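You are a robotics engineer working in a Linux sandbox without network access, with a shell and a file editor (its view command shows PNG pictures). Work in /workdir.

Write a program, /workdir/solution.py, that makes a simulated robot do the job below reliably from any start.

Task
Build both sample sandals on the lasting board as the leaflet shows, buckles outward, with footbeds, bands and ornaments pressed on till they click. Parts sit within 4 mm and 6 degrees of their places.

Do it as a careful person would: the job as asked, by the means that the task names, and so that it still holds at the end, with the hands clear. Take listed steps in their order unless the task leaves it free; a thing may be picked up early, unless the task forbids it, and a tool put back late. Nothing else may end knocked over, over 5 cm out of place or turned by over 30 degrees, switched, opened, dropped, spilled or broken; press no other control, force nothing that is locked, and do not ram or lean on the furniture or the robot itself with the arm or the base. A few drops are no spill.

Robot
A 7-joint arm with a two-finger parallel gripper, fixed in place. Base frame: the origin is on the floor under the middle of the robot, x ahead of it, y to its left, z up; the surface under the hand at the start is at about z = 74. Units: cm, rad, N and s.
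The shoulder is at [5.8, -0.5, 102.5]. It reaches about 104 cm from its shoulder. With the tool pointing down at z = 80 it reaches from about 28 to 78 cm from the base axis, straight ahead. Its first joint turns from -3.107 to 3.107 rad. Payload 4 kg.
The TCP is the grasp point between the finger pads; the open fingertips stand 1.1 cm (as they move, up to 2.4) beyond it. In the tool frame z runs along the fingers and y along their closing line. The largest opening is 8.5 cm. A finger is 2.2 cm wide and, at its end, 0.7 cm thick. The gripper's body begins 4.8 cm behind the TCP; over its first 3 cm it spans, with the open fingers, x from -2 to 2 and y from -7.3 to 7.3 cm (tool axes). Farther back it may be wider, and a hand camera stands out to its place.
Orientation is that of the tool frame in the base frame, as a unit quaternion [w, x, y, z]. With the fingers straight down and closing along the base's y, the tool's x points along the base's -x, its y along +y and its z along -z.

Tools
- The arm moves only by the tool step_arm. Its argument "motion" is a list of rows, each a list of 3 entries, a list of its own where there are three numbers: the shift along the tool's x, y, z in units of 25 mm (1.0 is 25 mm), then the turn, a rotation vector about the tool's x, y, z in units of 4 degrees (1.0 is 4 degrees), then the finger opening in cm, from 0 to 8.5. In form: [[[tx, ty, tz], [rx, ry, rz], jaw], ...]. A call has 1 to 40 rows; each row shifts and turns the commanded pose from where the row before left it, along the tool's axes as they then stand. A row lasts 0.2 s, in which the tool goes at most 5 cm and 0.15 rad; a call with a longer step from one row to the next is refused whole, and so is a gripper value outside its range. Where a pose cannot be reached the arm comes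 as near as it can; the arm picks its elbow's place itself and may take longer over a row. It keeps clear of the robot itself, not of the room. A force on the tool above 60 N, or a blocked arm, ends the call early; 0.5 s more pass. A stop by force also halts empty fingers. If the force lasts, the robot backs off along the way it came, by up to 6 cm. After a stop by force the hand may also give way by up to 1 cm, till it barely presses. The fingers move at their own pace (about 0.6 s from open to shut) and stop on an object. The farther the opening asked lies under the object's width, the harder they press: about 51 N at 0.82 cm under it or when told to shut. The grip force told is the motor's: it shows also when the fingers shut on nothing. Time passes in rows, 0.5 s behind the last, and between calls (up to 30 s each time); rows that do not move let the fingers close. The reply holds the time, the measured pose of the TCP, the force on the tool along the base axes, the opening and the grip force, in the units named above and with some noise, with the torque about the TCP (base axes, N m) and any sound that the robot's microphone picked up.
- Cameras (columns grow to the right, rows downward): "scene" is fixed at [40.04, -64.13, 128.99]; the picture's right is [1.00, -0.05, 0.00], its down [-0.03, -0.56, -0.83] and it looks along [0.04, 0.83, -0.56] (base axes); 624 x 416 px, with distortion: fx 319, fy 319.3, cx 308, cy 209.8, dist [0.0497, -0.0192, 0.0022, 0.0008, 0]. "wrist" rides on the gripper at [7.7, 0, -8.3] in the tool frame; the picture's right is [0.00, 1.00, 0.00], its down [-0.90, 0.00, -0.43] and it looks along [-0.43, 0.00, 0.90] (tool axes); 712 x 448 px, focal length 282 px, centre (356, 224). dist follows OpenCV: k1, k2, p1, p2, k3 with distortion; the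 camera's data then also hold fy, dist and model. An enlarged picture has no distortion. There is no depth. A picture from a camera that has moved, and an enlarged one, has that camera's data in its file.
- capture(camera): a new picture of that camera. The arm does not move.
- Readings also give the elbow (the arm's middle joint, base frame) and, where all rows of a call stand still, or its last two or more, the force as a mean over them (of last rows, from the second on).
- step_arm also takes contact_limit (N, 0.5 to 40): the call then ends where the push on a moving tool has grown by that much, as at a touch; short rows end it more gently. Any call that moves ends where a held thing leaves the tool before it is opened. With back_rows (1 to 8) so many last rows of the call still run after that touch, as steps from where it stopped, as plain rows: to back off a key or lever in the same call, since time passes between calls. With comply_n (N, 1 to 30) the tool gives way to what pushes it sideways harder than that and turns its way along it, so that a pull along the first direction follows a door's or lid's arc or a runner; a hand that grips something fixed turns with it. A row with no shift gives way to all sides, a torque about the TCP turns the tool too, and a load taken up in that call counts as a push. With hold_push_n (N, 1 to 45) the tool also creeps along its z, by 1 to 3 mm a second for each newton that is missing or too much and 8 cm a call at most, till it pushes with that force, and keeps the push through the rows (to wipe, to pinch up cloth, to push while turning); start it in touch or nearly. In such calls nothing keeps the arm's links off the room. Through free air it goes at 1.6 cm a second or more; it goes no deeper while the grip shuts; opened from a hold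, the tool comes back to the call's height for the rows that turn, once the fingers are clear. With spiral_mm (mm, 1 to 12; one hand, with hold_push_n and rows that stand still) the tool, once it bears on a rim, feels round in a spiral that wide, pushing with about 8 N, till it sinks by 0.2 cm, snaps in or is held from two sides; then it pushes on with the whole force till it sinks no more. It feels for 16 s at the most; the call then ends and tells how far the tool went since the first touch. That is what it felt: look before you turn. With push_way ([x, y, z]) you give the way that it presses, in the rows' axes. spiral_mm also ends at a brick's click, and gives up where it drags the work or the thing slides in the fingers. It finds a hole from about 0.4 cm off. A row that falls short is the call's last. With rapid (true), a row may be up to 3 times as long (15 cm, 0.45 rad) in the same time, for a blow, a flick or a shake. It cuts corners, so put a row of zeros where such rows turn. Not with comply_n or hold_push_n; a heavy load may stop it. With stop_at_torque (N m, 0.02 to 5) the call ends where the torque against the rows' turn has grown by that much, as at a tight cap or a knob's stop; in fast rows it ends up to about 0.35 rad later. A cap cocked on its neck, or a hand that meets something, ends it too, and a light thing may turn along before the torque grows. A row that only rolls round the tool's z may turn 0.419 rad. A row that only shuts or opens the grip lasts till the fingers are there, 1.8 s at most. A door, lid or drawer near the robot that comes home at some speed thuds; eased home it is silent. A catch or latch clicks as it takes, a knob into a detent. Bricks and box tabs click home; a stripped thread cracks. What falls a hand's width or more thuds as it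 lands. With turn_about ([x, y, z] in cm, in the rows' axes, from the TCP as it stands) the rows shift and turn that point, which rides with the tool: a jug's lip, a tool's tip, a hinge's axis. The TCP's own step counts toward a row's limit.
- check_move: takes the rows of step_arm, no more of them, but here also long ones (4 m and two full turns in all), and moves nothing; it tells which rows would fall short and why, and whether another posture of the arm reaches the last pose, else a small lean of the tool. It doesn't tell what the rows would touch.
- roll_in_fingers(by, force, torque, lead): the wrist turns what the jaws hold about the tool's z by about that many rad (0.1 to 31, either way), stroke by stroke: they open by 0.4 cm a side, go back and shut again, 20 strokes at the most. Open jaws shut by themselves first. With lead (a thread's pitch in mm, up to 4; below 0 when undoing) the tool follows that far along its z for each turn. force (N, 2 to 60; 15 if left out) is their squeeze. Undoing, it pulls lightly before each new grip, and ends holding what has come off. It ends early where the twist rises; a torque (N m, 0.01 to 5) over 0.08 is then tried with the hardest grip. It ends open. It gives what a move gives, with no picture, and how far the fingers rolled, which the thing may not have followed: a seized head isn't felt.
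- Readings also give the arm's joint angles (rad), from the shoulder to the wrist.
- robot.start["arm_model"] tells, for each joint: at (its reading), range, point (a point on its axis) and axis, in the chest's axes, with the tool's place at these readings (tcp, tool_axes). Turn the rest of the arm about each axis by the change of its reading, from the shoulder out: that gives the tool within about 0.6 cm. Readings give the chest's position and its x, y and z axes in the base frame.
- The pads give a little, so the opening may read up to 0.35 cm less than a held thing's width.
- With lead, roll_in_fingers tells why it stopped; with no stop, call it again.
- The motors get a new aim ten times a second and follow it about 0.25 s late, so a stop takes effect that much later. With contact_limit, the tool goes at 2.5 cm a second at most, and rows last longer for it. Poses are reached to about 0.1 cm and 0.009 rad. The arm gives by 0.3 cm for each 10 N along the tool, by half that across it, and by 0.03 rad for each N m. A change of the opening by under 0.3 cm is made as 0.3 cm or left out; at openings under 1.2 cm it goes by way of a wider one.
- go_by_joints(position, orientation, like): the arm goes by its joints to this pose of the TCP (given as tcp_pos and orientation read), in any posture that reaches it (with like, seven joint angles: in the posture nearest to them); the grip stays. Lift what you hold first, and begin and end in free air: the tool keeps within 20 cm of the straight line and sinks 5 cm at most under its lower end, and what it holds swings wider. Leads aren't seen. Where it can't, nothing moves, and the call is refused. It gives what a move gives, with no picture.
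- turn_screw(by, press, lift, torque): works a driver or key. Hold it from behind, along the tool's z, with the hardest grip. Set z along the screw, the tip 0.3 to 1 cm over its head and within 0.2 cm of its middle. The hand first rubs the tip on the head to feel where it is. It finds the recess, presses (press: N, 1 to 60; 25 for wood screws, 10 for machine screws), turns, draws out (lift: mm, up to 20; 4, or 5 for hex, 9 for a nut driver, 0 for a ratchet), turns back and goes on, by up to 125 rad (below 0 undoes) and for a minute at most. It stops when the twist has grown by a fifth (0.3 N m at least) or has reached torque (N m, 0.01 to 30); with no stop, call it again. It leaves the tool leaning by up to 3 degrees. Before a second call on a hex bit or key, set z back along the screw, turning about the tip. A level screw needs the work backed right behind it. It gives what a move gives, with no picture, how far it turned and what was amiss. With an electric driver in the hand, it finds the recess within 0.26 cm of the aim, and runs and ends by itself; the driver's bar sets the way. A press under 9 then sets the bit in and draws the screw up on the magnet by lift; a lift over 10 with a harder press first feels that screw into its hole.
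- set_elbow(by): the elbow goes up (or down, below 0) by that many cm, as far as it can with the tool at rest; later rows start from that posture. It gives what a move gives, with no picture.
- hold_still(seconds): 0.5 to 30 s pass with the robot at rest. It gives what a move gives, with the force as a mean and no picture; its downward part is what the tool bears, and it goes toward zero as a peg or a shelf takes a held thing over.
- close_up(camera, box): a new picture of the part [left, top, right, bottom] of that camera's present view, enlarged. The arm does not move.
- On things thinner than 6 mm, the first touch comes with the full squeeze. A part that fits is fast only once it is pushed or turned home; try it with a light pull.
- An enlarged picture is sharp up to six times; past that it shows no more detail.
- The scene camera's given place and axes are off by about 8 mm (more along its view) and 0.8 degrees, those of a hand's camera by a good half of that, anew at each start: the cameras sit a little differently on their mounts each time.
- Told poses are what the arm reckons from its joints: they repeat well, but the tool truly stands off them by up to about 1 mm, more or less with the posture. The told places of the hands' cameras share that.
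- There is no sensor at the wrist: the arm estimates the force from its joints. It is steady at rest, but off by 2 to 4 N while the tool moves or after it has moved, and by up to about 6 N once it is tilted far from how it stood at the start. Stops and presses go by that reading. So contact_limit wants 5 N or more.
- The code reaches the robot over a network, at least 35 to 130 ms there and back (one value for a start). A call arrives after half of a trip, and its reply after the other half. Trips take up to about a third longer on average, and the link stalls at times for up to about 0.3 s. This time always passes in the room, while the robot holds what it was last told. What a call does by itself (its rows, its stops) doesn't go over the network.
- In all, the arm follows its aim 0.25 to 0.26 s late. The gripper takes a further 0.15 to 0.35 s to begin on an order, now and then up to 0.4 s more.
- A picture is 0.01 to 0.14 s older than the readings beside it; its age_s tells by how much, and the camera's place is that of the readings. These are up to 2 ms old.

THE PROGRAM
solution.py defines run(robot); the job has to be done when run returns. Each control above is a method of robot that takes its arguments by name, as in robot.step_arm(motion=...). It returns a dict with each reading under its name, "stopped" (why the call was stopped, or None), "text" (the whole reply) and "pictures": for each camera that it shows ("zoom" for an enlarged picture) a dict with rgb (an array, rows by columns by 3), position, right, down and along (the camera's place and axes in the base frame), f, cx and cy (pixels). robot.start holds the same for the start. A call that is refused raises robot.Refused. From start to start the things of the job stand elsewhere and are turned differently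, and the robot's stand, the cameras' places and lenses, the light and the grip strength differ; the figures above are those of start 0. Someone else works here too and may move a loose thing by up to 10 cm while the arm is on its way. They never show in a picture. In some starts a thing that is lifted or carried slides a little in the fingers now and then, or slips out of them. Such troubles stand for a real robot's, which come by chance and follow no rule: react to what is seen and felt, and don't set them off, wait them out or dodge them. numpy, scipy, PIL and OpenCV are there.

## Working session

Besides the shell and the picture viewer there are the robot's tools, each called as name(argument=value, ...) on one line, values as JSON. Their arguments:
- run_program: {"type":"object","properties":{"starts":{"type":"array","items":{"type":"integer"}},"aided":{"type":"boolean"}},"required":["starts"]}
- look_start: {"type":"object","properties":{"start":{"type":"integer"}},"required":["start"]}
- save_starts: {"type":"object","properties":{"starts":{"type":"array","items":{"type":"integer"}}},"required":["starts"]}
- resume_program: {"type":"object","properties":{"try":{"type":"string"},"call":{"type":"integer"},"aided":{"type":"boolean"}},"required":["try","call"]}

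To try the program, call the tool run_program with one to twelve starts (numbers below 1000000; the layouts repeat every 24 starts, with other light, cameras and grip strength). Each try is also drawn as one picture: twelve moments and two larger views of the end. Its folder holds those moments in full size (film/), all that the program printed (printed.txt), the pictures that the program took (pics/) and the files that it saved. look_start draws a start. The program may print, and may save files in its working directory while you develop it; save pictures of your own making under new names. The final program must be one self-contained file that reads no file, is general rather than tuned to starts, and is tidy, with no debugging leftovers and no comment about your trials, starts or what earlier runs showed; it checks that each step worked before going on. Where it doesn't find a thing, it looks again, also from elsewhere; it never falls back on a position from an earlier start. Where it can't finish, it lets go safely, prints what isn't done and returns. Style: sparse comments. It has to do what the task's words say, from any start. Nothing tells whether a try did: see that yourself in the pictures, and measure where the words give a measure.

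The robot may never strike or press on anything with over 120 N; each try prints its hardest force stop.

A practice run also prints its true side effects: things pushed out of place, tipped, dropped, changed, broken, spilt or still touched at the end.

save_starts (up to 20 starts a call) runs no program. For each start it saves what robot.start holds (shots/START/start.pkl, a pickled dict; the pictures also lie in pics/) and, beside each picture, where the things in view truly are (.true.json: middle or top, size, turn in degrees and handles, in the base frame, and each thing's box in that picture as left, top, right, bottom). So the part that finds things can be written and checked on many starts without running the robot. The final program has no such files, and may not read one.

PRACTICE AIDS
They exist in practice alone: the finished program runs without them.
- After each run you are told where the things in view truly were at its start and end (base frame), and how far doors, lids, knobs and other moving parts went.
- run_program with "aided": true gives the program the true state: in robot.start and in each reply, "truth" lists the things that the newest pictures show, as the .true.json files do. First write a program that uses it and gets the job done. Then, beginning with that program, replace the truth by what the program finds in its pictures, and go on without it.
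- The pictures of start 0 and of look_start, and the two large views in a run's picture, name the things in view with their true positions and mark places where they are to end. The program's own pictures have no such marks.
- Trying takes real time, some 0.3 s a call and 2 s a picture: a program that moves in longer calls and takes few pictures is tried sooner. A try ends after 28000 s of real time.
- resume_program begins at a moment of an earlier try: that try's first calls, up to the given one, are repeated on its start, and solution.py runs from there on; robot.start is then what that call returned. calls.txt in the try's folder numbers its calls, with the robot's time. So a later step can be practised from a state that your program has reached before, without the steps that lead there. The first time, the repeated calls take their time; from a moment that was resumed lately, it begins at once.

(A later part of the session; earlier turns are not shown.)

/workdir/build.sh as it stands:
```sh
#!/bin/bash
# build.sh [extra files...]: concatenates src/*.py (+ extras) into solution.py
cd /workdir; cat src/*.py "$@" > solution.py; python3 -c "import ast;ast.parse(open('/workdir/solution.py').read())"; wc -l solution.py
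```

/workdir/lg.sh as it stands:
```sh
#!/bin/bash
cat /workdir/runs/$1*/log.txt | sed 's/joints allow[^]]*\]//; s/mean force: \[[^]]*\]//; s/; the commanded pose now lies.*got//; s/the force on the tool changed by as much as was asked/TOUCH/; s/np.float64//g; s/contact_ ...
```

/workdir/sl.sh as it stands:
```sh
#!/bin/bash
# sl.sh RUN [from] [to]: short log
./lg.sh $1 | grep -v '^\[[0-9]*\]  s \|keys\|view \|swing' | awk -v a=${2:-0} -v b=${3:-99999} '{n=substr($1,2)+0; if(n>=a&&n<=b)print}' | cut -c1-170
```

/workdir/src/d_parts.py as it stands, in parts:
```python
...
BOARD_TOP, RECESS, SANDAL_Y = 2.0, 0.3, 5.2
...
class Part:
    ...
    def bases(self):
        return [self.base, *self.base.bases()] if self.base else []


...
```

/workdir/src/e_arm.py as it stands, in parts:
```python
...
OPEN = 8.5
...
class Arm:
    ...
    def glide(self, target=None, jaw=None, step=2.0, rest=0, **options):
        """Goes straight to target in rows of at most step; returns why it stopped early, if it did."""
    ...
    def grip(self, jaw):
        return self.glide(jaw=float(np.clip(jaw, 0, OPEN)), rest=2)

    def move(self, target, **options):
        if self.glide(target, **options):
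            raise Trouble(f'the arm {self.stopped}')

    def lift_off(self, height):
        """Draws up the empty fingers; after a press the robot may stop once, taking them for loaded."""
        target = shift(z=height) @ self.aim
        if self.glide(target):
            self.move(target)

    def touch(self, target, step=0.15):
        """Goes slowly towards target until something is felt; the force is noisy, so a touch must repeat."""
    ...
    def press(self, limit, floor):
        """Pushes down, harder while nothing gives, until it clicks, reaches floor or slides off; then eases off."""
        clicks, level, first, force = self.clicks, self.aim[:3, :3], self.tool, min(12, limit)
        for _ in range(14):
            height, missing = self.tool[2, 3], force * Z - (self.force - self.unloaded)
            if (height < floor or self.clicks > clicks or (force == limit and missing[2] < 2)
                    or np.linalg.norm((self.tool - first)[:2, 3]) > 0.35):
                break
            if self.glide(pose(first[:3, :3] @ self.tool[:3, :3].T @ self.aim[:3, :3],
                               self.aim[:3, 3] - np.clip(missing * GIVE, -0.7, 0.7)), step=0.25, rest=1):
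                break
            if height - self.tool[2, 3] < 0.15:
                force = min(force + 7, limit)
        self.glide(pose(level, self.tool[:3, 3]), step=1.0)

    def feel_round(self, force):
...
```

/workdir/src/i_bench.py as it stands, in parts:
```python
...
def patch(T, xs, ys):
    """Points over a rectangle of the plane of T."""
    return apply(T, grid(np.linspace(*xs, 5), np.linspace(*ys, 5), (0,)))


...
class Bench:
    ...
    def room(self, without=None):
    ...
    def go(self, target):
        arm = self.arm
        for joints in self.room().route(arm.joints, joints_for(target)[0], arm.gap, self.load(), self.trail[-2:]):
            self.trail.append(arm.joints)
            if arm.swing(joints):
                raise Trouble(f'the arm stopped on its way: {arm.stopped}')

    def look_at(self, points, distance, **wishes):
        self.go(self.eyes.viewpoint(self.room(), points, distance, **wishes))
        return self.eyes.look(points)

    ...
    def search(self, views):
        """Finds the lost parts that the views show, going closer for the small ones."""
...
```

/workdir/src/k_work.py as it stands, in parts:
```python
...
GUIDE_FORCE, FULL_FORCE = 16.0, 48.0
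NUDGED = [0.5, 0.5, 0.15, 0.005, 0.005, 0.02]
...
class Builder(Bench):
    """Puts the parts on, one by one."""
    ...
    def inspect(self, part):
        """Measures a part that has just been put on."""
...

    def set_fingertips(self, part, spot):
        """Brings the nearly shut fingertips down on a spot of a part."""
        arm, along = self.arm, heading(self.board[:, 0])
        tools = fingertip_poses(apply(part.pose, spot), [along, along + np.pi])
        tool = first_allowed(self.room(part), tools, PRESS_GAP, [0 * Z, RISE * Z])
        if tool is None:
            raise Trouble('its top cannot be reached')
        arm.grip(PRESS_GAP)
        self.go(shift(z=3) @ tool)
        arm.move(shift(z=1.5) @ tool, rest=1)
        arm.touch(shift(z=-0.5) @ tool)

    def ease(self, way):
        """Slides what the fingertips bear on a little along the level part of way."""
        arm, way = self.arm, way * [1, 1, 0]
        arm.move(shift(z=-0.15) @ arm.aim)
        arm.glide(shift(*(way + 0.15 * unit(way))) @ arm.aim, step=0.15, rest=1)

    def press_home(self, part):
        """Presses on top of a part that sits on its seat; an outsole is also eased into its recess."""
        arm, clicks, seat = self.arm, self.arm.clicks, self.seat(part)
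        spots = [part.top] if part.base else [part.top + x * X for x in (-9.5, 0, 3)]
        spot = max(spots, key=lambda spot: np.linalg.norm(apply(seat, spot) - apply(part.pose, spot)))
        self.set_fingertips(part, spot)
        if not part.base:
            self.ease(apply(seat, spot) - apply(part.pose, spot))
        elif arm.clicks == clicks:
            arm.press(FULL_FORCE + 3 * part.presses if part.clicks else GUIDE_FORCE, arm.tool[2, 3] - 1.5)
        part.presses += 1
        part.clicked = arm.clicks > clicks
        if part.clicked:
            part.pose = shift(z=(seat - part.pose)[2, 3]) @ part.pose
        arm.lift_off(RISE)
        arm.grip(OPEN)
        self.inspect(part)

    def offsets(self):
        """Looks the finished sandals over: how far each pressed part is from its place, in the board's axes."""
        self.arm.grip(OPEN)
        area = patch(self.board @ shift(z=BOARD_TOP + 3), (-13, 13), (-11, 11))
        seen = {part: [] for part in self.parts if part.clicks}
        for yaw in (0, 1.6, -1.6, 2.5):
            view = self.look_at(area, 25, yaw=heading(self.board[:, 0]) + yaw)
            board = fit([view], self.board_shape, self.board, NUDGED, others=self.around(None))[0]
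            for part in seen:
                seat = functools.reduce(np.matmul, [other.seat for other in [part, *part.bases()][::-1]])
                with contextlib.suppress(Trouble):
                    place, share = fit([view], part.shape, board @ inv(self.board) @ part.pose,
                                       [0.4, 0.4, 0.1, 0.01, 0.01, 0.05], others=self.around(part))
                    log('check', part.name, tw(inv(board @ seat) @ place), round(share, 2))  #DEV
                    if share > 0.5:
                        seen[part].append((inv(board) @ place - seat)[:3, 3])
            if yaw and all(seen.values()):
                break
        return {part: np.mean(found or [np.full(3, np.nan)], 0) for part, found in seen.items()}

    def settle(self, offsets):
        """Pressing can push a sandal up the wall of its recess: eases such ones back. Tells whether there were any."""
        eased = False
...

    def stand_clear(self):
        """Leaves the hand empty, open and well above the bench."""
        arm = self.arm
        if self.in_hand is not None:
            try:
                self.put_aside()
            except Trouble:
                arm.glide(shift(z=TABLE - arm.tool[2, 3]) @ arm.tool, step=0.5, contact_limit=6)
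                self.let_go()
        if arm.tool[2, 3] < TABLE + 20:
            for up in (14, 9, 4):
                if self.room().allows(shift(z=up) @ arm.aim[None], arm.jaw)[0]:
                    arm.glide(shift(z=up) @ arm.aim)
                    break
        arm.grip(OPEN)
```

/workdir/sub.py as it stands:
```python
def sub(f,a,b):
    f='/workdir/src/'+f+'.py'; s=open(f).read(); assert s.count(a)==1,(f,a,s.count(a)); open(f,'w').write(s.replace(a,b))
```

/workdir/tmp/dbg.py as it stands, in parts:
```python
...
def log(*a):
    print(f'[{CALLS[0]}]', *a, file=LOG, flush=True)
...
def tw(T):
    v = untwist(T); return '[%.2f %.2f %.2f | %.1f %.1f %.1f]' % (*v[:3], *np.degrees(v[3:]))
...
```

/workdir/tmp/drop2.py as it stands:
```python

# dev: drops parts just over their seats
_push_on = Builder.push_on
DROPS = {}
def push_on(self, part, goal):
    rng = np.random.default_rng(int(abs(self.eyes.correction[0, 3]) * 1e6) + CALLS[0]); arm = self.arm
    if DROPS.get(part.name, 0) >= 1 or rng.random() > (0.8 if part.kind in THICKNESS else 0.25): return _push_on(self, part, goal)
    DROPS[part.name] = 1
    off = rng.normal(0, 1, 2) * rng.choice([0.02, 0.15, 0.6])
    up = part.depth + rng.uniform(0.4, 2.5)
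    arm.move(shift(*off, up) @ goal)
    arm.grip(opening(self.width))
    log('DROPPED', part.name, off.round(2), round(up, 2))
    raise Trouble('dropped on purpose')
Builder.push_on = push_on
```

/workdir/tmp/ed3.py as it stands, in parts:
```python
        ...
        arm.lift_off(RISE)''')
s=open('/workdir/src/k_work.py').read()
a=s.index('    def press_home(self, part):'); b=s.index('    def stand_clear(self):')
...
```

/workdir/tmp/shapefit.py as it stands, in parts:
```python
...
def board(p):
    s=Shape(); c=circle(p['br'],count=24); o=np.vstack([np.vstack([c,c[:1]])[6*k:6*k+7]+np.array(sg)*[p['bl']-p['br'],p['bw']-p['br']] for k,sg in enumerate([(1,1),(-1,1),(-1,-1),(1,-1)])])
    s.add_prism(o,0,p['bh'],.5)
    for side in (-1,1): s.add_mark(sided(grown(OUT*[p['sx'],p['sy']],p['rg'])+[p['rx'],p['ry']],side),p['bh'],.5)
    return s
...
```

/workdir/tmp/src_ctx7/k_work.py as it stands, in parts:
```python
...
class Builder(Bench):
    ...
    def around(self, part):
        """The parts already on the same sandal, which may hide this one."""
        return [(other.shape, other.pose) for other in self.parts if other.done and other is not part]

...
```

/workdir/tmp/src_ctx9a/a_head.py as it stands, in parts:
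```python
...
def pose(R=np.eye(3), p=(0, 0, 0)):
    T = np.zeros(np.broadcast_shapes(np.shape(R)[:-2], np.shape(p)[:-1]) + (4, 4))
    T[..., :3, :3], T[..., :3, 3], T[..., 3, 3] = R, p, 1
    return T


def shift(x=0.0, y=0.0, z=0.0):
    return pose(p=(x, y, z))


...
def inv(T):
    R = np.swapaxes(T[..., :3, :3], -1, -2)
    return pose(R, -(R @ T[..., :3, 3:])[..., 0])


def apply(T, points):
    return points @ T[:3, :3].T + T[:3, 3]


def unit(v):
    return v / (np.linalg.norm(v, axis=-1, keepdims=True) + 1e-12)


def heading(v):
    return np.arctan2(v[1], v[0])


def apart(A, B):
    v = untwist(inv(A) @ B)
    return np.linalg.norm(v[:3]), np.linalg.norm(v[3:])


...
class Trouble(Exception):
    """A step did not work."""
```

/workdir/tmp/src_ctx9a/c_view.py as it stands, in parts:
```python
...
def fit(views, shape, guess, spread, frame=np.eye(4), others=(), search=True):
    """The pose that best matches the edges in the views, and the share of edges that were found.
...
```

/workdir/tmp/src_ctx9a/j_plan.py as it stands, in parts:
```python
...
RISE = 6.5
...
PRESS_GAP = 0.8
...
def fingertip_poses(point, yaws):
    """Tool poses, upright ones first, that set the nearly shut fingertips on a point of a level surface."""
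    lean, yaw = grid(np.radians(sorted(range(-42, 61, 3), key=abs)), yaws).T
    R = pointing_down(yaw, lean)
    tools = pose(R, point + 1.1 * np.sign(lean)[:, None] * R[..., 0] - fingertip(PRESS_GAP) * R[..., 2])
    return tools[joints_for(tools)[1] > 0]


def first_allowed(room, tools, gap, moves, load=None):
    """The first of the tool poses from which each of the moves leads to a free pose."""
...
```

```bash
cd /workdir; python3 seq.py 038; grep -h "sandal\|after" runs/038_*/log.txt; ./sl.sh 038_start54 | awk '/advance left midsole/{f=1} /advance right footbed/{f=0} f' | grep -v "peaks\|CHECK\|in hand\|hover" | cut -c1-150
```

```text
038_start15 rout@68:pX(z75.8 t0 0.91). | lmid@106:DpX(z77.4 t21 0.98)pt. | rmid@167:p!MISS@174 (z74.0 t0 0.99)pt. | lfoo@207:pX(z77.9 t0 0.96)ptP. | lins@295:pdpX(z77.8 t0 0.93). | rins@347:pdpX(z78.2 t2 0.68). | rtoe@517:pdpX(z78.5 t1 0.95)ptP. | lflo@619:pXfff(z75.2 t81 0.81)ptP.
038_start50 lout@39:pX(z75.8 t0 0.89). | rout@77:p!MISS@84 (z74.1 t0 0.96)pX(z75.7 t0 0.79). | rmid@159:pX(z76.5 t0 0.93). | lfoo@199:DDpX(z77.8 t2 0.85)ptgP. | rfoo@281:DpX(z77.7 t0 0.96). | lins@338:pdptPU.. | lbuc@418:pd!SLIP@428 pdptP. | rcon@584:pXff(z77.1 t82 0.75)Hff(z76.9 t177 0.8)Hff(z77.0 t176 0.88)!NEITHER@700 ff(z77.0 t178 0.84)!NEITHER@729 ff(z77.0 t175 0.84)!NEITHER@758 ff(z76.9 t177 0.92)!NEITHER@787 ff(z76.9 t176 0.89)!NEITHER@816 ff(z76.9 t176 0.9)!NEITHER@845 ff(z77.0 t177 0.86)!NEITHER@874 ff(z76.9 t176 0.89)!NEITHER@903 ff(z77.0 t176 0.87)!NEITHER@932 fff(z77.0 t178 0.83)!NEITHER@969 ff(z76.9 t174 0.82)!NEITHER@998 ff(z77.0 t177 0.83)!NEITHER@1027 ff(z77.0 t177 0.88)!NEITHER@1056 ff(z77.0 t178 0.87)!NEITHER@1085 ff(z77.0 t177 0.85)!NEITHER@1114 
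038_start52 lout@37:pX(z75.6 t0 0.91).. | rout@86:pX(z76.0 t1 0.87)...pt. | rmid@194:pX(z76.5 t0 0.92). | lfoo@234:pX(z77.7 t0 0.94). | rfoo@275:DpX(z77.8 t7 0.97)ptP. | rins@379:pwdptg. | rbuc@454:pdpX(z78.0 t2 0.87). | ltoe@509:pdpX(z78.5 t0 0.89). | lcon@603:pX(z83.4 t1 0.97). | lflo@659:pXf(z74.9 t180 0.99)pd(z74.9 t179 0.97)pdptg. | rflo@765:ptgF.
038_start54 lout@40:pX(z76.2 t1 0.87)p!MISS@76 (z76.1 t1 0.83)pt. | lmid@128:pX(z76.6 t7 0.84)...p!MISS@197 (z76.5 t0 0.98) | rmid@211:pX(z77.7 t0 0.65)p!NW@245 (z77.6 t15 0.72)pt. | lfoo@278:pX(z77.9 t0 0.98)ptP. | rfoo@330:DpX(z77.6 t0 0.97). | lbuc@433:pwdptP. | rbuc@469:pwdptgP. | rflo@636:ptgPU!TIP@665 ptP.
[721] sandal left footbed [0.11 0.1  0.05]
[728] sandal right footbed [0.18 0.09 0.08]
[740] after [0.11 0.1  0.05]
[740] after [0.17 0.08 0.08]
[792] sandal left footbed [ 0.11 -0.    0.1 ]
[792] sandal right footbed [-0.    0.04  0.06]
[702] sandal left footbed [ 0.11 -0.09  0.08]
[711] sandal right footbed [0.13 0.09 0.06]
[723] after [ 0.11 -0.08  0.07]
[723] after [0.13 0.09 0.06]
[128] advance left midsole (67.49,46.38,74.00 y88.2 t0.0) direct 0.93 here 0.4 final 0.13
[128] pick [ 2.52 -0.2   2.45] width 5.59 lean 21.0
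[131] sight (67.49,46.38,74.00 y88.2 t0.0) (67.53,46.48,74.00 y88.2 t0.0) 1.0
[140] base (66.99,17.96,74.03 y89.6 t0.1) [0.01 -0.02 -0.01 | -0.0 0.0 -0.0] 0.99
[143] DROPPED left midsole [ 0.06 -0.13] 3.27
[143] TROUBLE dropped on purpose
[149] board [0.02 0.02 0.00 | -0.0 -0.0 0.1] 0.95
[157] fallen ((0.99), (0.84), (1.27)) ((0.99), (0.79), (1.23)) ((1.0), (0.8), (1.22)) ((1.0), (0.79), (1.21)) ((0.97), (0.7), (0.99))
[157] study left midsole [66.94, 12.75, 76.33] [151, 153, 155, 157] (66.97,12.97,76.58 y90.0 t6.6) 0.84
[168] inspect [0.06 0.14 0.24 | 6.4 -1.9 0.4] 0.74
[168] inspect [0.10 0.11 0.28 | 6.3 -2.0 0.1] 0.77
[168] miss 0.18 0.87 False
[179] inspect [0.10 0.11 0.31 | 6.3 -2.0 0.1] 0.77
[179] miss 0.18 0.9 False
[190] inspect [0.10 0.11 0.33 | 6.3 -2.0 0.1] 0.77
[190] miss 0.18 0.92 False
[190] advance left midsole (67.05,12.86,76.66 y89.8 t6.5) direct 0.27 here 0.14 final 0.13
[190] pick [ 2.6  -0.18  2.19] width 5.59 lean 2.0
[193] sight (67.05,12.86,76.66 y89.8 t6.5) (67.03,12.89,76.66 y90.3 t6.5) 0.65
[197] TROUBLE the fingers missed it
[203] board [-0.06 0.04 0.00 | -0.0 -0.0 0.0] 0.98
[211] fallen ((1.0), (0.98), (1.44)) ((1.0), (0.98), (1.44)) ((0.93), (0.38), (0.58))
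[211] study left midsole [66.94, 12.75, 76.33] [205, 207, 209, 211] (67.02,12.87,76.49 y89.6 t0.1) 0.98
[211] advance right midsole (69.95,-10.26,74.00 y87.6 t0.0) direct 0.26 here 0.13 final 0.13
[211] pick [2.6  0.18 2.19] width 5.59 lean 0.0
[214] sight (69.95,-10.26,74.00 y87.6 t0.0) (69.89,-10.16,74.01 y87.5 t0.0) 0.98
[223] base (67.00,17.94,74.02 y89.6 t0.1) [0.03 0.00 0.00 | -0.0 -0.0 0.0] 0.99
[226] DROPPED right midsole [0.5  0.45] 3.63
[226] TROUBLE dropped on purpose
[232] board [0.04 0.01 0.00 | -0.0 -0.0 0.0] 0.84
[240] fallen ((1.0), (0.65), (0.92))
[240] study right midsole [67.1, 23.17, 76.34] [234, 236, 238, 240] (67.68,23.87,77.70 y89.0 t0.2) 0.65
[240] advance right midsole (67.68,23.87,77.70 y89.0 t0.2) direct 0.26 here 0.13 final 0.13
[240] pick [2.6  0.18 2.19] width 5.59 lean -0.0
[243] sight (67.68,23.87,77.70 y89.0 t0.2) (67.61,23.89,77.70 y88.8 t0.2) 0.49
[243] sight (67.68,23.87,77.70 y89.0 t0.2) (67.61,23.89,77.70 y88.8 t0.2) 0.47
[245] sight (67.68,23.87,77.70 y89.0 t0.2) (67.63,23.83,77.70 y89.0 t0.2) 0.46
[245] sight (67.68,23.87,77.70 y89.0 t0.2) (67.63,23.83,77.70 y89.0 t0.2) 0.46
[245] TROUBLE it is not where it was
[250] board [0.05 0.01 0.00 | -0.0 -0.0 -0.0] 0.85
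[258] fallen ((0.97), (0.72), (1.09)) ((1.0), (0.64), (0.94)) ((1.0), (0.66), (0.92))
[258] study right midsole [67.1, 23.17, 76.34] [252, 254, 256, 258] (67.60,23.83,77.57 y88.1 t14.9) 0.72
[258] advance right midsole (67.60,23.83,77.57 y88.1 t14.9) direct 0.41 here 0.24 final 0.13
[258] pick [2.59 0.19 2.31] width 5.59 lean 11.0
[261] sight (67.60,23.83,77.57 y88.1 t14.9) (67.63,23.70,77.57 y88.6 t14.9) 0.65
[270] base (67.03,17.94,74.02 y89.6 t0.1) [-0.03 0.00 -0.00 | -0.0 0.0 0.0] 0.99
[275] touched [0.03 0.03 0.2 ]
[278] inspect [0.03 -0.04 0.10 | -0.0 0.0 0.4] 0.91
[278] miss 0.11 0.1 False
[278] advance left footbed (72.40,-20.71,74.00 y90.6 t0.0) direct 0.33 here 0.16 final 0.13
[278] pick [ 2.59 -0.19  2.31] width 5.59 lean 7.0
[281] sight (72.40,-20.71,74.00 y90.6 t0.0) (72.34,-20.58,74.01 y90.4 t0.0) 0.94
[290] base (67.02,12.88,76.50 y89.6 t0.1) [0.01 0.01 -0.00 | -0.0 -0.0 0.1] 0.92
[293] DROPPED left footbed [-0.68  0.2 ] 2.39
[293] TROUBLE dropped on purpose
[299] board [-0.04 0.06 0.00 | 0.0 -0.0 0.0] 0.96
[307] fallen ((1.0), (0.98), (1.48)) ((0.98), (0.69), (1.03)) ((1.0), (0.59), (0.89)) ((0.94), (0.52), (0.74))
[307] study left footbed [67.03, 12.89, 77.49] [301, 303, 305, 307] (66.34,13.07,77.94 y89.6 t0.2) 0.98
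[307] advance left footbed (66.34,13.07,77.94 y89.6 t0.2) direct 0.26 here 0.13 final 0.13
[307] pick [ 2.6  -0.18  2.19] width 5.59 lean -0.0
[310] sight (66.34,13.07,77.94 y89.6 t0.2) (66.36,13.08,77.94 y89.5 t0.2) 0.98
[318] base (67.03,12.89,76.49 y89.7 t0.1) [-0.00 0.03 0.00 | -0.0 -0.0 0.0] 0.95
[322] touched [ 0.02 -0.07  0.2 ]
[327] pressed [ 0.04 -0.05  0.01]
[330] inspect [0.03 -0.08 0.01 | -0.0 0.1 -0.0] 1.0
[330] miss 0.08 0.03 True
```

```bash
cd /workdir; ./sl.sh 038_start50 | awk '/advance right concho/{f=1} f' | grep -v "peaks\|in hand\|hover\|fallen" | cut -c1-150 | head -32; ./lg.sh 038_start15 | grep -v 'keys\|view \|swing' | awk '/sandal left/{f=1} f' | grep -v check | cut -c1-140
```

```text
[584] advance right concho (47.97,39.73,74.00 y100.1 t0.0) direct 0.0 here 0.0 final 0.0
[584] pick [0.   0.   2.58] width 2.4 lean 0.0
[587] sight (47.97,39.73,74.00 y100.1 t0.0) (47.93,39.76,74.00 y99.4 t0.0) 0.89
[593] base (63.45,28.54,77.88 y-90.5 t0.2) [0.12 0.05 -0.06 | 0.0 -0.0 -0.2] 0.92
[596] DROPPED right concho [ 0.14 -0.21] 1.58
[596] TROUBLE dropped on purpose
[597] CHECKPOINT right concho
[602] board [0.03 -0.03 0.00 | 0.0 -0.0 -0.0] 1.0
[610] study right concho [63.32, 28.49, 83.26] [604, 606, 608, 610] (63.35,28.45,83.91 y87.7 t178.1) 0.24
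[610] CHECKPOINT study
[618] study right concho [71.93, 23.16, 75.0] [612, 614, 616, 618] (72.33,23.21,77.20 y96.3 t97.6) 0.26
[618] CHECKPOINT study
[626] study right concho [64.68, 22.08, 75.0] [620, 622, 624, 626] (64.78,21.58,77.13 y-102.4 t81.6) 0.75
[626] CHECKPOINT study
[626] advance right concho (64.78,21.58,77.13 y-102.4 t81.6) direct inf here inf final 0.0
[626] shove (67.22,22.98,80.33 y180.0 t177.0) [-4.5  0.   0. ]
[629] sight (64.78,21.58,77.13 y-102.4 t81.6) (64.82,21.58,77.13 y-103.4 t81.6) 0.84
[634] CHECKPOINT right concho
[639] board [-0.00 0.03 0.00 | 0.0 -0.0 0.0] 0.96
[647] study right concho [63.32, 28.49, 83.26] [641, 643, 645, 647] (62.40,23.18,82.52 y170.3 t77.3) 0.31
[647] CHECKPOINT study
[655] study right concho [71.94, 23.23, 75.0] [649, 651, 653, 655] (72.31,23.53,77.17 y-85.7 t90.4) 0.34
[655] CHECKPOINT study
[663] study right concho [62.1, 22.57, 75.0] [657, 659, 661, 663] (62.41,21.96,76.92 y-161.5 t176.8) 0.8
[663] CHECKPOINT study
[663] advance right concho (62.41,21.96,76.92 y-161.5 t176.8) direct inf here inf final 0.0
[663] shove (68.11,22.93,78.91 y180.0 t177.0) [-7.  0.  0.]
[666] sight (62.41,21.96,76.92 y-161.5 t176.8) (62.44,21.95,76.92 y-160.7 t176.8) 0.84
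[671] CHECKPOINT right concho
[676] board [0.01 -0.01 0.00 | 0.0 0.0 0.0] 0.98
[684] study right concho [63.32, 28.49, 83.26] [678, 680, 682, 684] (63.32,28.44,83.94 y87.9 t179.7) 0.25
[684] CHECKPOINT study
[721] sandal left footbed [0.11 0.1  0.05]
[722]  s 3  [67.02, 9.75, 93.32] F [1.8, 0.7, 0.7] gap 0.89 0.0   
[724]  s 2  [74.76, 12.84, 82.38] F [1.6, 2.0, -0.1] gap 0.89 0.1  
[725]  s 14 {'cl': 6} [74.78, 12.83, 80.85] F [0.1, 0.6, 4.8] gap 0.89 0.2  
[726]  s 1  [74.78, 12.83, 80.84] F [-1.0, 0.4, 7.4] gap 0.89 0.0  
[727]  s 3  [74.77, 12.81, 80.85] F [2.8, 2.1, 6.3] gap 0.89 0.4  
[728]  s 4  [74.67, 12.65, 86.78] F [0.7, 1.1, 0.8] gap 0.89 0.0  
[728] sandal right footbed [0.18 0.09 0.08]
[729]  s 3  [74.66, 12.66, 86.74] F [0.7, 1.2, 0.8] gap 0.89 0.1   
[731]  s 2  [75.77, 22.83, 82.6] F [1.3, 0.6, -0.8] gap 0.89 0.1  
[732]  s 14 {'cl': 6} [75.78, 22.86, 80.94] F [0.4, 1.3, 2.5] gap 0.89 0.3 stopped in row 14: TOUCH
[733]  s 1  [75.78, 22.86, 80.93] F [-0.1, 1.1, 4.0] gap 0.89 0.4  
[734]  s 3  [75.7, 22.78, 80.96] F [2.2, 2.3, 3.8] gap 0.89 0.0  
[735]  s 4  [75.59, 22.76, 87.27] F [1.3, -0.5, -0.3] gap 0.89 0.1  
[736]  s 3  [75.6, 22.77, 87.27] F [1.3, -0.7, -0.2] gap 8.52 0.0   
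[740] after [0.11 0.1  0.05]
[740] after [0.17 0.08 0.08]
[741]  s 7  [67.07, 9.74, 107.32] F [-0.3, 1.4, -0.6] gap 8.52 0.0  
[742]  s 3  [67.06, 9.75, 107.31] F [-0.5, 1.5, -0.1] gap 8.52 0.0   
```

```bash
cd /workdir; cat > tmp/ed4.py <<'E'
import sys; sys.path.insert(0,'/workdir')
from sub import sub
sub('k_work','''        arm, way = self.arm, way * [1, 1, 0]
        arm.move(shift(z=-0.15) @ arm.aim)
        arm.glide(shift(*(way + 0.15 * unit(way))) @ arm.aim, step=0.15, rest=1)
''','''        arm, length, along = self.arm, np.hypot(*way[:2]), unit(way * [1, 1, 0])
        arm.move(shift(z=-0.15) @ arm.aim)
        start = arm.tool
        for _ in range(10):
            if arm.glide(shift(*0.1 * along) @ arm.aim, rest=1) or (arm.tool - start)[:3, 3] @ along > length:
                break
        arm.glide(pose(arm.aim[:3, :3], arm.tool[:3, 3]))
''')
sub('k_work','self.ease(-self.board[:3, :3] @ off / 2)','self.ease(-self.board[:3, :3] @ off)')
E
python3 tmp/ed4.py; grep CHECKPOINT runs/037_start54/log.txt | tail -2; cat resume.py; tail -12 runs/037_start54/calls.txt
```

```text
[422] CHECKPOINT left flower
[438] CHECKPOINT right flower
import sys,pickle,glob,base64
# resume.py RUN CALL [RUN CALL ...] -> tmp/res.py
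out=[]
for run,call in zip(sys.argv[1::2],sys.argv[2::2]):
    c=pickle.load(open(sorted(glob.glob(f'/workdir/runs/{run}*/cks.pkl'),key=len)[0],'rb')); out.append(base64.b64encode(c[int(call)]))
open('/workdir/tmp/res.py','w').write(f'\nRESUME = {out!r}\n')
434 819.8 s step_arm
435 822.2 s step_arm
436 823.8 s step_arm
437 825.2 s step_arm
438 825.3 s close_up
439 827.4 s step_arm
440 829.6 s go_by_joints
441 829.7 s close_up
442 837.1 s go_by_joints
443 837.2 s close_up
444 843.0 s step_arm
445 844.2 s step_arm
```

```bash
cd /workdir; python3 resume.py 037_start54 438; ./build.sh tmp/dbg.py tmp/res.py
```

```text
2359 solution.py
```

resume_program(try="037_start54", call=438, aided=true)

```text
start 54: the program ran to its end; ended at 841 s after 9 calls; force stops 0; side effects: none; picture: runs/039_start54/film.png
truly, at the start (base frame, cm): left outsole middle [67.8, 1.4, 75.1], turned 92.0 degrees; left midsole middle [67.5, 46.5, 74.5], turned 89.0 degrees; right outsole middle [69.8, 36.4, 75.1], turned 91.0 degrees; right midsole middle [70.0, -10.1, 74.5], turned 88.0 degrees; left footbed middle [72.5, -20.6, 74.5], turned 91.0 degrees; toe band middle [52.1, -5.1, 75.0], turned 74.0 degrees; flower ornament middle [51.2, 48.6, 74.5], turned 73.0 degrees; buckle band middle [47.3, 60.9, 75.0], turned 55.0 degrees; instep band middle [61.3, -34.2, 75.1], turned -94.0 degrees; concho ornament middle [50.2, 26.1, 74.5], turned 56.0 degrees; right footbed middle [67.9, 64.4, 74.5], turned 177.0 degrees; toe band middle [43.3, 50.5, 75.0], turned -54.0 degrees; flower ornament middle [44.1, -7.2, 74.5], turned 155.0 degrees; buckle band middle [52.7, -27.1, 75.0], turned 10.0 degrees; instep band middle [53.0, 36.0, 75.1], turned -146.0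 degrees; concho ornament middle [52.2, 53.8, 74.5], turned -102.0 degrees
truly, at the end (base frame, cm): left outsole middle [67.0, 12.7, 76.7], turned 90.0 degrees; left midsole middle [67.0, 12.7, 76.9], turned 90.0 degrees; right outsole middle [67.1, 23.2, 76.7], turned 90.0 degrees; right midsole middle [67.1, 23.2, 76.9], turned 90.0 degrees; left footbed middle [67.0, 12.7, 78.0], turned 90.0 degrees; toe band middle [60.4, 12.9, 79.8], turned -90.0 degrees; flower ornament middle [60.9, 12.9, 82.1], turned 50.0 degrees; buckle band middle [64.3, 12.5, 80.1], turned 90.0 degrees; instep band middle [68.2, 12.5, 80.8], turned 90.0 degrees; concho ornament middle [68.2, 12.5, 83.9], turned 70.0 degrees; right footbed middle [67.1, 23.2, 78.0], turned 90.0 degrees; toe band middle [60.5, 23.0, 79.9], turned 89.0 degrees; flower ornament middle [60.5, 23.1, 82.0], turned -135.0 degrees; buckle band middle [64.3, 23.4, 80.2], turned 91.0 degrees; instep band middle [68.3, 23.4, 80.8], turned 90.0 degrees; concho ornament middle [68.3, 23.4, 83.8], turned -143.0 degrees
The left flower went on, but was not seen to sit right at the end.
Both sandals are built.
```

```bash
cd /workdir; cat > tmp/x10.py <<'E'

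_check = Builder.check
def check(self):
    for footbed in self.parts[4:6]:
        self.set_fingertips(footbed, footbed.top + 6.5 * X)
        self.ease(0.3 * self.board[:3, 0])
        self.arm.lift_off(RISE)
    return _check(self)
Builder.check = check
E
./build.sh tmp/dbg.py tmp/res.py tmp/x10.py
```

```text
2368 solution.py
```

resume_program(try="037_start54", call=438, aided=true)

```text
start 54: the program ran to its end; ended at 888 s after 32 calls; force stops 0; side effects: none; picture: runs/040_start54/film.png
truly, at the start (base frame, cm): left outsole middle [67.8, 1.4, 75.1], turned 92.0 degrees; left midsole middle [67.5, 46.5, 74.5], turned 89.0 degrees; right outsole middle [69.8, 36.4, 75.1], turned 91.0 degrees; right midsole middle [70.0, -10.1, 74.5], turned 88.0 degrees; left footbed middle [72.5, -20.6, 74.5], turned 91.0 degrees; toe band middle [52.1, -5.1, 75.0], turned 74.0 degrees; flower ornament middle [51.2, 48.6, 74.5], turned 73.0 degrees; buckle band middle [47.3, 60.9, 75.0], turned 55.0 degrees; instep band middle [61.3, -34.2, 75.1], turned -94.0 degrees; concho ornament middle [50.2, 26.1, 74.5], turned 56.0 degrees; right footbed middle [67.9, 64.4, 74.5], turned 177.0 degrees; toe band middle [43.3, 50.5, 75.0], turned -54.0 degrees; flower ornament middle [44.1, -7.2, 74.5], turned 155.0 degrees; buckle band middle [52.7, -27.1, 75.0], turned 10.0 degrees; instep band middle [53.0, 36.0, 75.1], turned -146.0 degrees; concho ornament middle [52.2, 53.8, 74.5], turned -102.0 degrees
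truly, at the end (base frame, cm): left outsole middle [67.1, 12.7, 76.7], turned 90.0 degrees; left midsole middle [67.1, 12.7, 76.9], turned 90.0 degrees; right outsole middle [67.1, 23.2, 76.7], turned 90.0 degrees; right midsole middle [67.1, 23.2, 76.9], turned 90.0 degrees; left footbed middle [67.1, 12.7, 78.0], turned 90.0 degrees; toe band middle [60.4, 12.9, 79.8], turned -90.0 degrees; flower ornament middle [61.0, 12.9, 82.1], turned 49.0 degrees; buckle band middle [64.3, 12.5, 80.1], turned 90.0 degrees; instep band middle [68.3, 12.5, 80.8], turned 90.0 degrees; concho ornament middle [68.2, 12.5, 83.9], turned 70.0 degrees; right footbed middle [67.1, 23.2, 78.0], turned 90.0 degrees; toe band middle [60.5, 23.0, 79.9], turned 89.0 degrees; flower ornament middle [60.6, 23.1, 82.0], turned -135.0 degrees; buckle band middle [64.3, 23.4, 80.2], turned 91.0 degrees; instep band middle [68.3, 23.4, 80.8], turned 90.0 degrees; concho ornament middle [68.3, 23.4, 83.8], turned -143.0 degrees
The left flower went on, but was not seen to sit right at the end.
Both sandals are built.
```

```bash
cd /workdir; grep "sandal" runs/039_*/log.txt; ./lg.sh 040 | grep -v 'keys\|view \|swing\|check' | cut -c1-140
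```

```text
[445] sandal left footbed [ 0.05 -0.08  0.11]
[445] sandal right footbed [0.08 0.04 0.05]
[439]     hold_still 0 {'seconds': 0.5} [60.59, 23.03, 90.35] F [0.1, 0.3, 0.6] gap 4.07 0.1  
[441]  s 3  [60.59, 23.03, 90.34] F [0.2, 0.3, 0.6] gap 0.79 0.1   
[443]  s 2  [74.94, 12.73, 82.55] F [1.0, 0.3, 0.4] gap 0.79 0.0  
[444]  s 14 {'cl': 6} [74.99, 12.62, 80.93] F [-0.1, 0.2, 2.7] gap 0.79 0.0 stopped in row 14: TOUCH
[445]  s 1  [75.01, 12.62, 80.92] F [0.5, 0.2, 3.3] gap 0.79 0.1  
[446]  s 2  [75.02, 12.63, 80.92] F [0.0, 0.1, 5.0] gap 0.79 0.1  
[447]  s 2  [75.1, 12.63, 80.93] F [-2.3, 0.4, 5.0] gap 0.79 0.0  
[448]  s 2  [75.16, 12.63, 80.93] F [-2.1, 0.5, 5.5] gap 0.79 0.0  
[449]  s 2  [75.25, 12.66, 80.93] F [-2.4, 0.7, 5.7] gap 0.79 0.0  
[450]  s 2  [75.39, 12.66, 80.95] F [-2.8, 0.1, 5.5] gap 0.79 0.0  
[451]  s 1  [75.39, 12.66, 80.95] F [-0.3, 0.2, 2.7] gap 0.79 0.1  
[452]  s 4  [75.36, 12.64, 87.37] F [0.0, 0.5, 0.9] gap 0.79 0.0  
[453]  s 3  [75.37, 12.66, 87.42] F [0.0, 0.4, 1.5] gap 0.79 0.0   
[455]  s 2  [75.81, 23.08, 82.66] F [0.7, 0.5, 0.6] gap 0.79 0.1  
[456]  s 14 {'cl': 6} [75.91, 23.1, 81.05] F [-0.3, -1.0, 3.0] gap 0.79 0.1 stopped in row 14: TOUCH
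[457]  s 1  [75.91, 23.11, 81.04] F [-0.8, -1.2, 4.6] gap 0.79 0.2  
[458]  s 2  [75.92, 23.1, 81.04] F [-1.8, -0.8, 5.0] gap 0.79 0.1  
[459]  s 2  [75.98, 23.14, 81.04] F [-2.2, -1.3, 5.2] gap 0.79 0.1  
[460]  s 2  [76.05, 23.16, 81.04] F [-2.3, -1.3, 4.3] gap 0.79 0.1  
[461]  s 2  [76.24, 23.15, 81.02] F [-2.6, -0.3, 4.8] gap 0.79 0.0  
[462]  s 1  [76.27, 23.14, 81.04] F [-0.5, 0.3, 2.8] gap 0.79 0.1  
[463]  s 4  [76.26, 23.11, 87.49] F [1.0, 0.2, 1.5] gap 0.79 0.1  
[464]  s 3  [76.26, 23.1, 87.5] F [0.9, 0.3, 1.5] gap 8.53 0.1   
[468] sandal left footbed [ 0.07 -0.07  0.11]
[468] sandal right footbed [0.1  0.02 0.05]
[469]  s 7  [67.02, 7.36, 105.71] F [0.1, 0.7, 0.6] gap 8.53 0.1  
[470]  s 3  [67.02, 7.38, 105.71] F [-0.2, 0.6, 1.2] gap 8.53 0.0   
```

```bash
cd /workdir
cat > tmp/ed5.py <<'E'
import sys; sys.path.insert(0,'/workdir')
from sub import sub
s=open('/workdir/src/k_work.py').read()
a=s.index('    def set_fingertips(self, part, spot):'); b=s.index('    def stand_clear(self):')
s=s[:a]+'''    def press_home(self, part):
        """Presses on top of a part that sits on its seat; an outsole is also eased into its recess."""
        arm, clicks, seat = self.arm, self.arm.clicks, self.seat(part)
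        spots = [part.top] if part.base else [part.top + x * X for x in (-9.5, 0, 3)]
        spot = max(spots, key=lambda spot: np.linalg.norm(apply(seat, spot) - apply(part.pose, spot)))
        point, along = apply(part.pose, spot), heading(seat[:, 0])
        tools = fingertip_poses(point, [along, along + np.pi])
        tool = first_allowed(self.room(part), tools, PRESS_GAP, [0 * Z, RISE * Z])
        if tool is None:
            raise Trouble('its top cannot be reached')
        arm.grip(PRESS_GAP)
        self.go(shift(z=3) @ tool)
        arm.move(shift(z=1.5) @ tool, rest=1)
        arm.touch(shift(z=-0.5) @ tool)
        if not part.base:
            way = (apply(seat, spot) - point) * [1, 1, 0]
            arm.move(shift(z=-0.15) @ arm.aim)
            arm.move(shift(*(way + 0.15 * unit(way))) @ arm.aim, step=0.15, rest=1)
        elif arm.clicks == clicks:
            arm.press(FULL_FORCE + 3 * part.presses if part.clicks else GUIDE_FORCE, tool[2, 3] - 1.5)
        part.presses += 1
        part.clicked = arm.clicks > clicks
        if part.clicked:
            part.pose = shift(z=(seat - part.pose)[2, 3]) @ part.pose
        arm.lift_off(RISE)
        arm.grip(OPEN)
        self.inspect(part)

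    def check(self):
        """Looks the finished sandals over against the board; returns the parts that are not seen to sit right."""
        self.arm.grip(OPEN)
        area = patch(self.board @ shift(z=BOARD_TOP + 3), (-13, 13), (-11, 11))
        doubtful = [part for part in self.parts if part.clicks]
        for yaw in (0, 1.6, -1.6, 2.5):
            view = self.look_at(area, 25, yaw=heading(self.board[:, 0]) + yaw)
            board = fit([view], self.board_shape, self.board, NUDGED, others=self.around(None))[0]
            doubtful = [part for part in doubtful if not self.sits_right(part, view, board)]
            if not doubtful:
                break
        return doubtful

    def sits_right(self, part, view, board):
        seat = functools.reduce(np.matmul, [other.seat for other in [part, *part.bases()][::-1]], board)
        try:
            place, share = fit([view], part.shape, board @ inv(self.board) @ part.pose,
                               [0.4, 0.4, 0.1, 0.01, 0.01, 0.05], others=self.around(part))
        except Trouble:
            return False
        log('check', part.name, tw(inv(seat) @ place), round(share, 2))  #DEV
        return share > 0.5 and apart(place, seat)[0] < 0.4

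'''+s[b:]
open('/workdir/src/k_work.py','w').write(s)
sub('e_arm','''        self.glide(pose(level, self.tool[:3, 3]), step=1.0)
''','''        # What has clicked is fast to the hand till the fingers open; a light push keeps it from being lifted.
        self.glide(pose(level, self.tool[:3, 3] - 0.4 * Z * (self.clicks > clicks)), step=1.0)
''')
E
python3 tmp/ed5.py; ./build.sh tmp/dbg.py
cat > drift.py <<'E'
import glob,re,sys,numpy as np
for r in sorted(glob.glob(f'/workdir/runs/{sys.argv[1]}*')):
    o={'left':[],'right':[]}
    for l in open(r+'/log.txt'):
        m=re.search(r'check (\w+) (.*) \[(\S+) (\S+) (\S+) \|.*\] (\S+)',l)
        if m and float(m[6])>.5:
            v=np.array([float(m[k]) for k in (3,4,5)])
            if m[1]=='left' and m[2]!='footbed': v[:2]*=-1
            o[m[1]].append(v)
    if o['left']: print(r[-11:],*[np.median(o[s],0).round(2) for s in o])
E
cat runs/0[23]*/printed.txt | grep -v "on purpose" | grep "held thing left\|slid in\|fingers missed\|tipped" | sed 's/^left //; s/^right //; s/: the arm.*held.*/: SLIP/' | sort | uniq -c | sort -rn
```

```text
2328 solution.py
     15 outsole: it has slid in the fingers
     15 instep band: SLIP
     11 toe band: SLIP
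     11 midsole: SLIP
      8 buckle band: SLIP
      7 outsole: the fingers missed it
      6 footbed: SLIP
      5 midsole: the fingers missed it
      3 outsole: SLIP
      2 flower: SLIP
      2 concho: the fingers missed it
      1 toe band: it has slid in the fingers
      1 midsole: it has slid in the fingers
      1 footbed: the fingers missed it
      1 flower: it has tipped in the fingers
      1 concho: it has tipped in the fingers
      1 concho: SLIP
      1 buckle band: the fingers missed it
```

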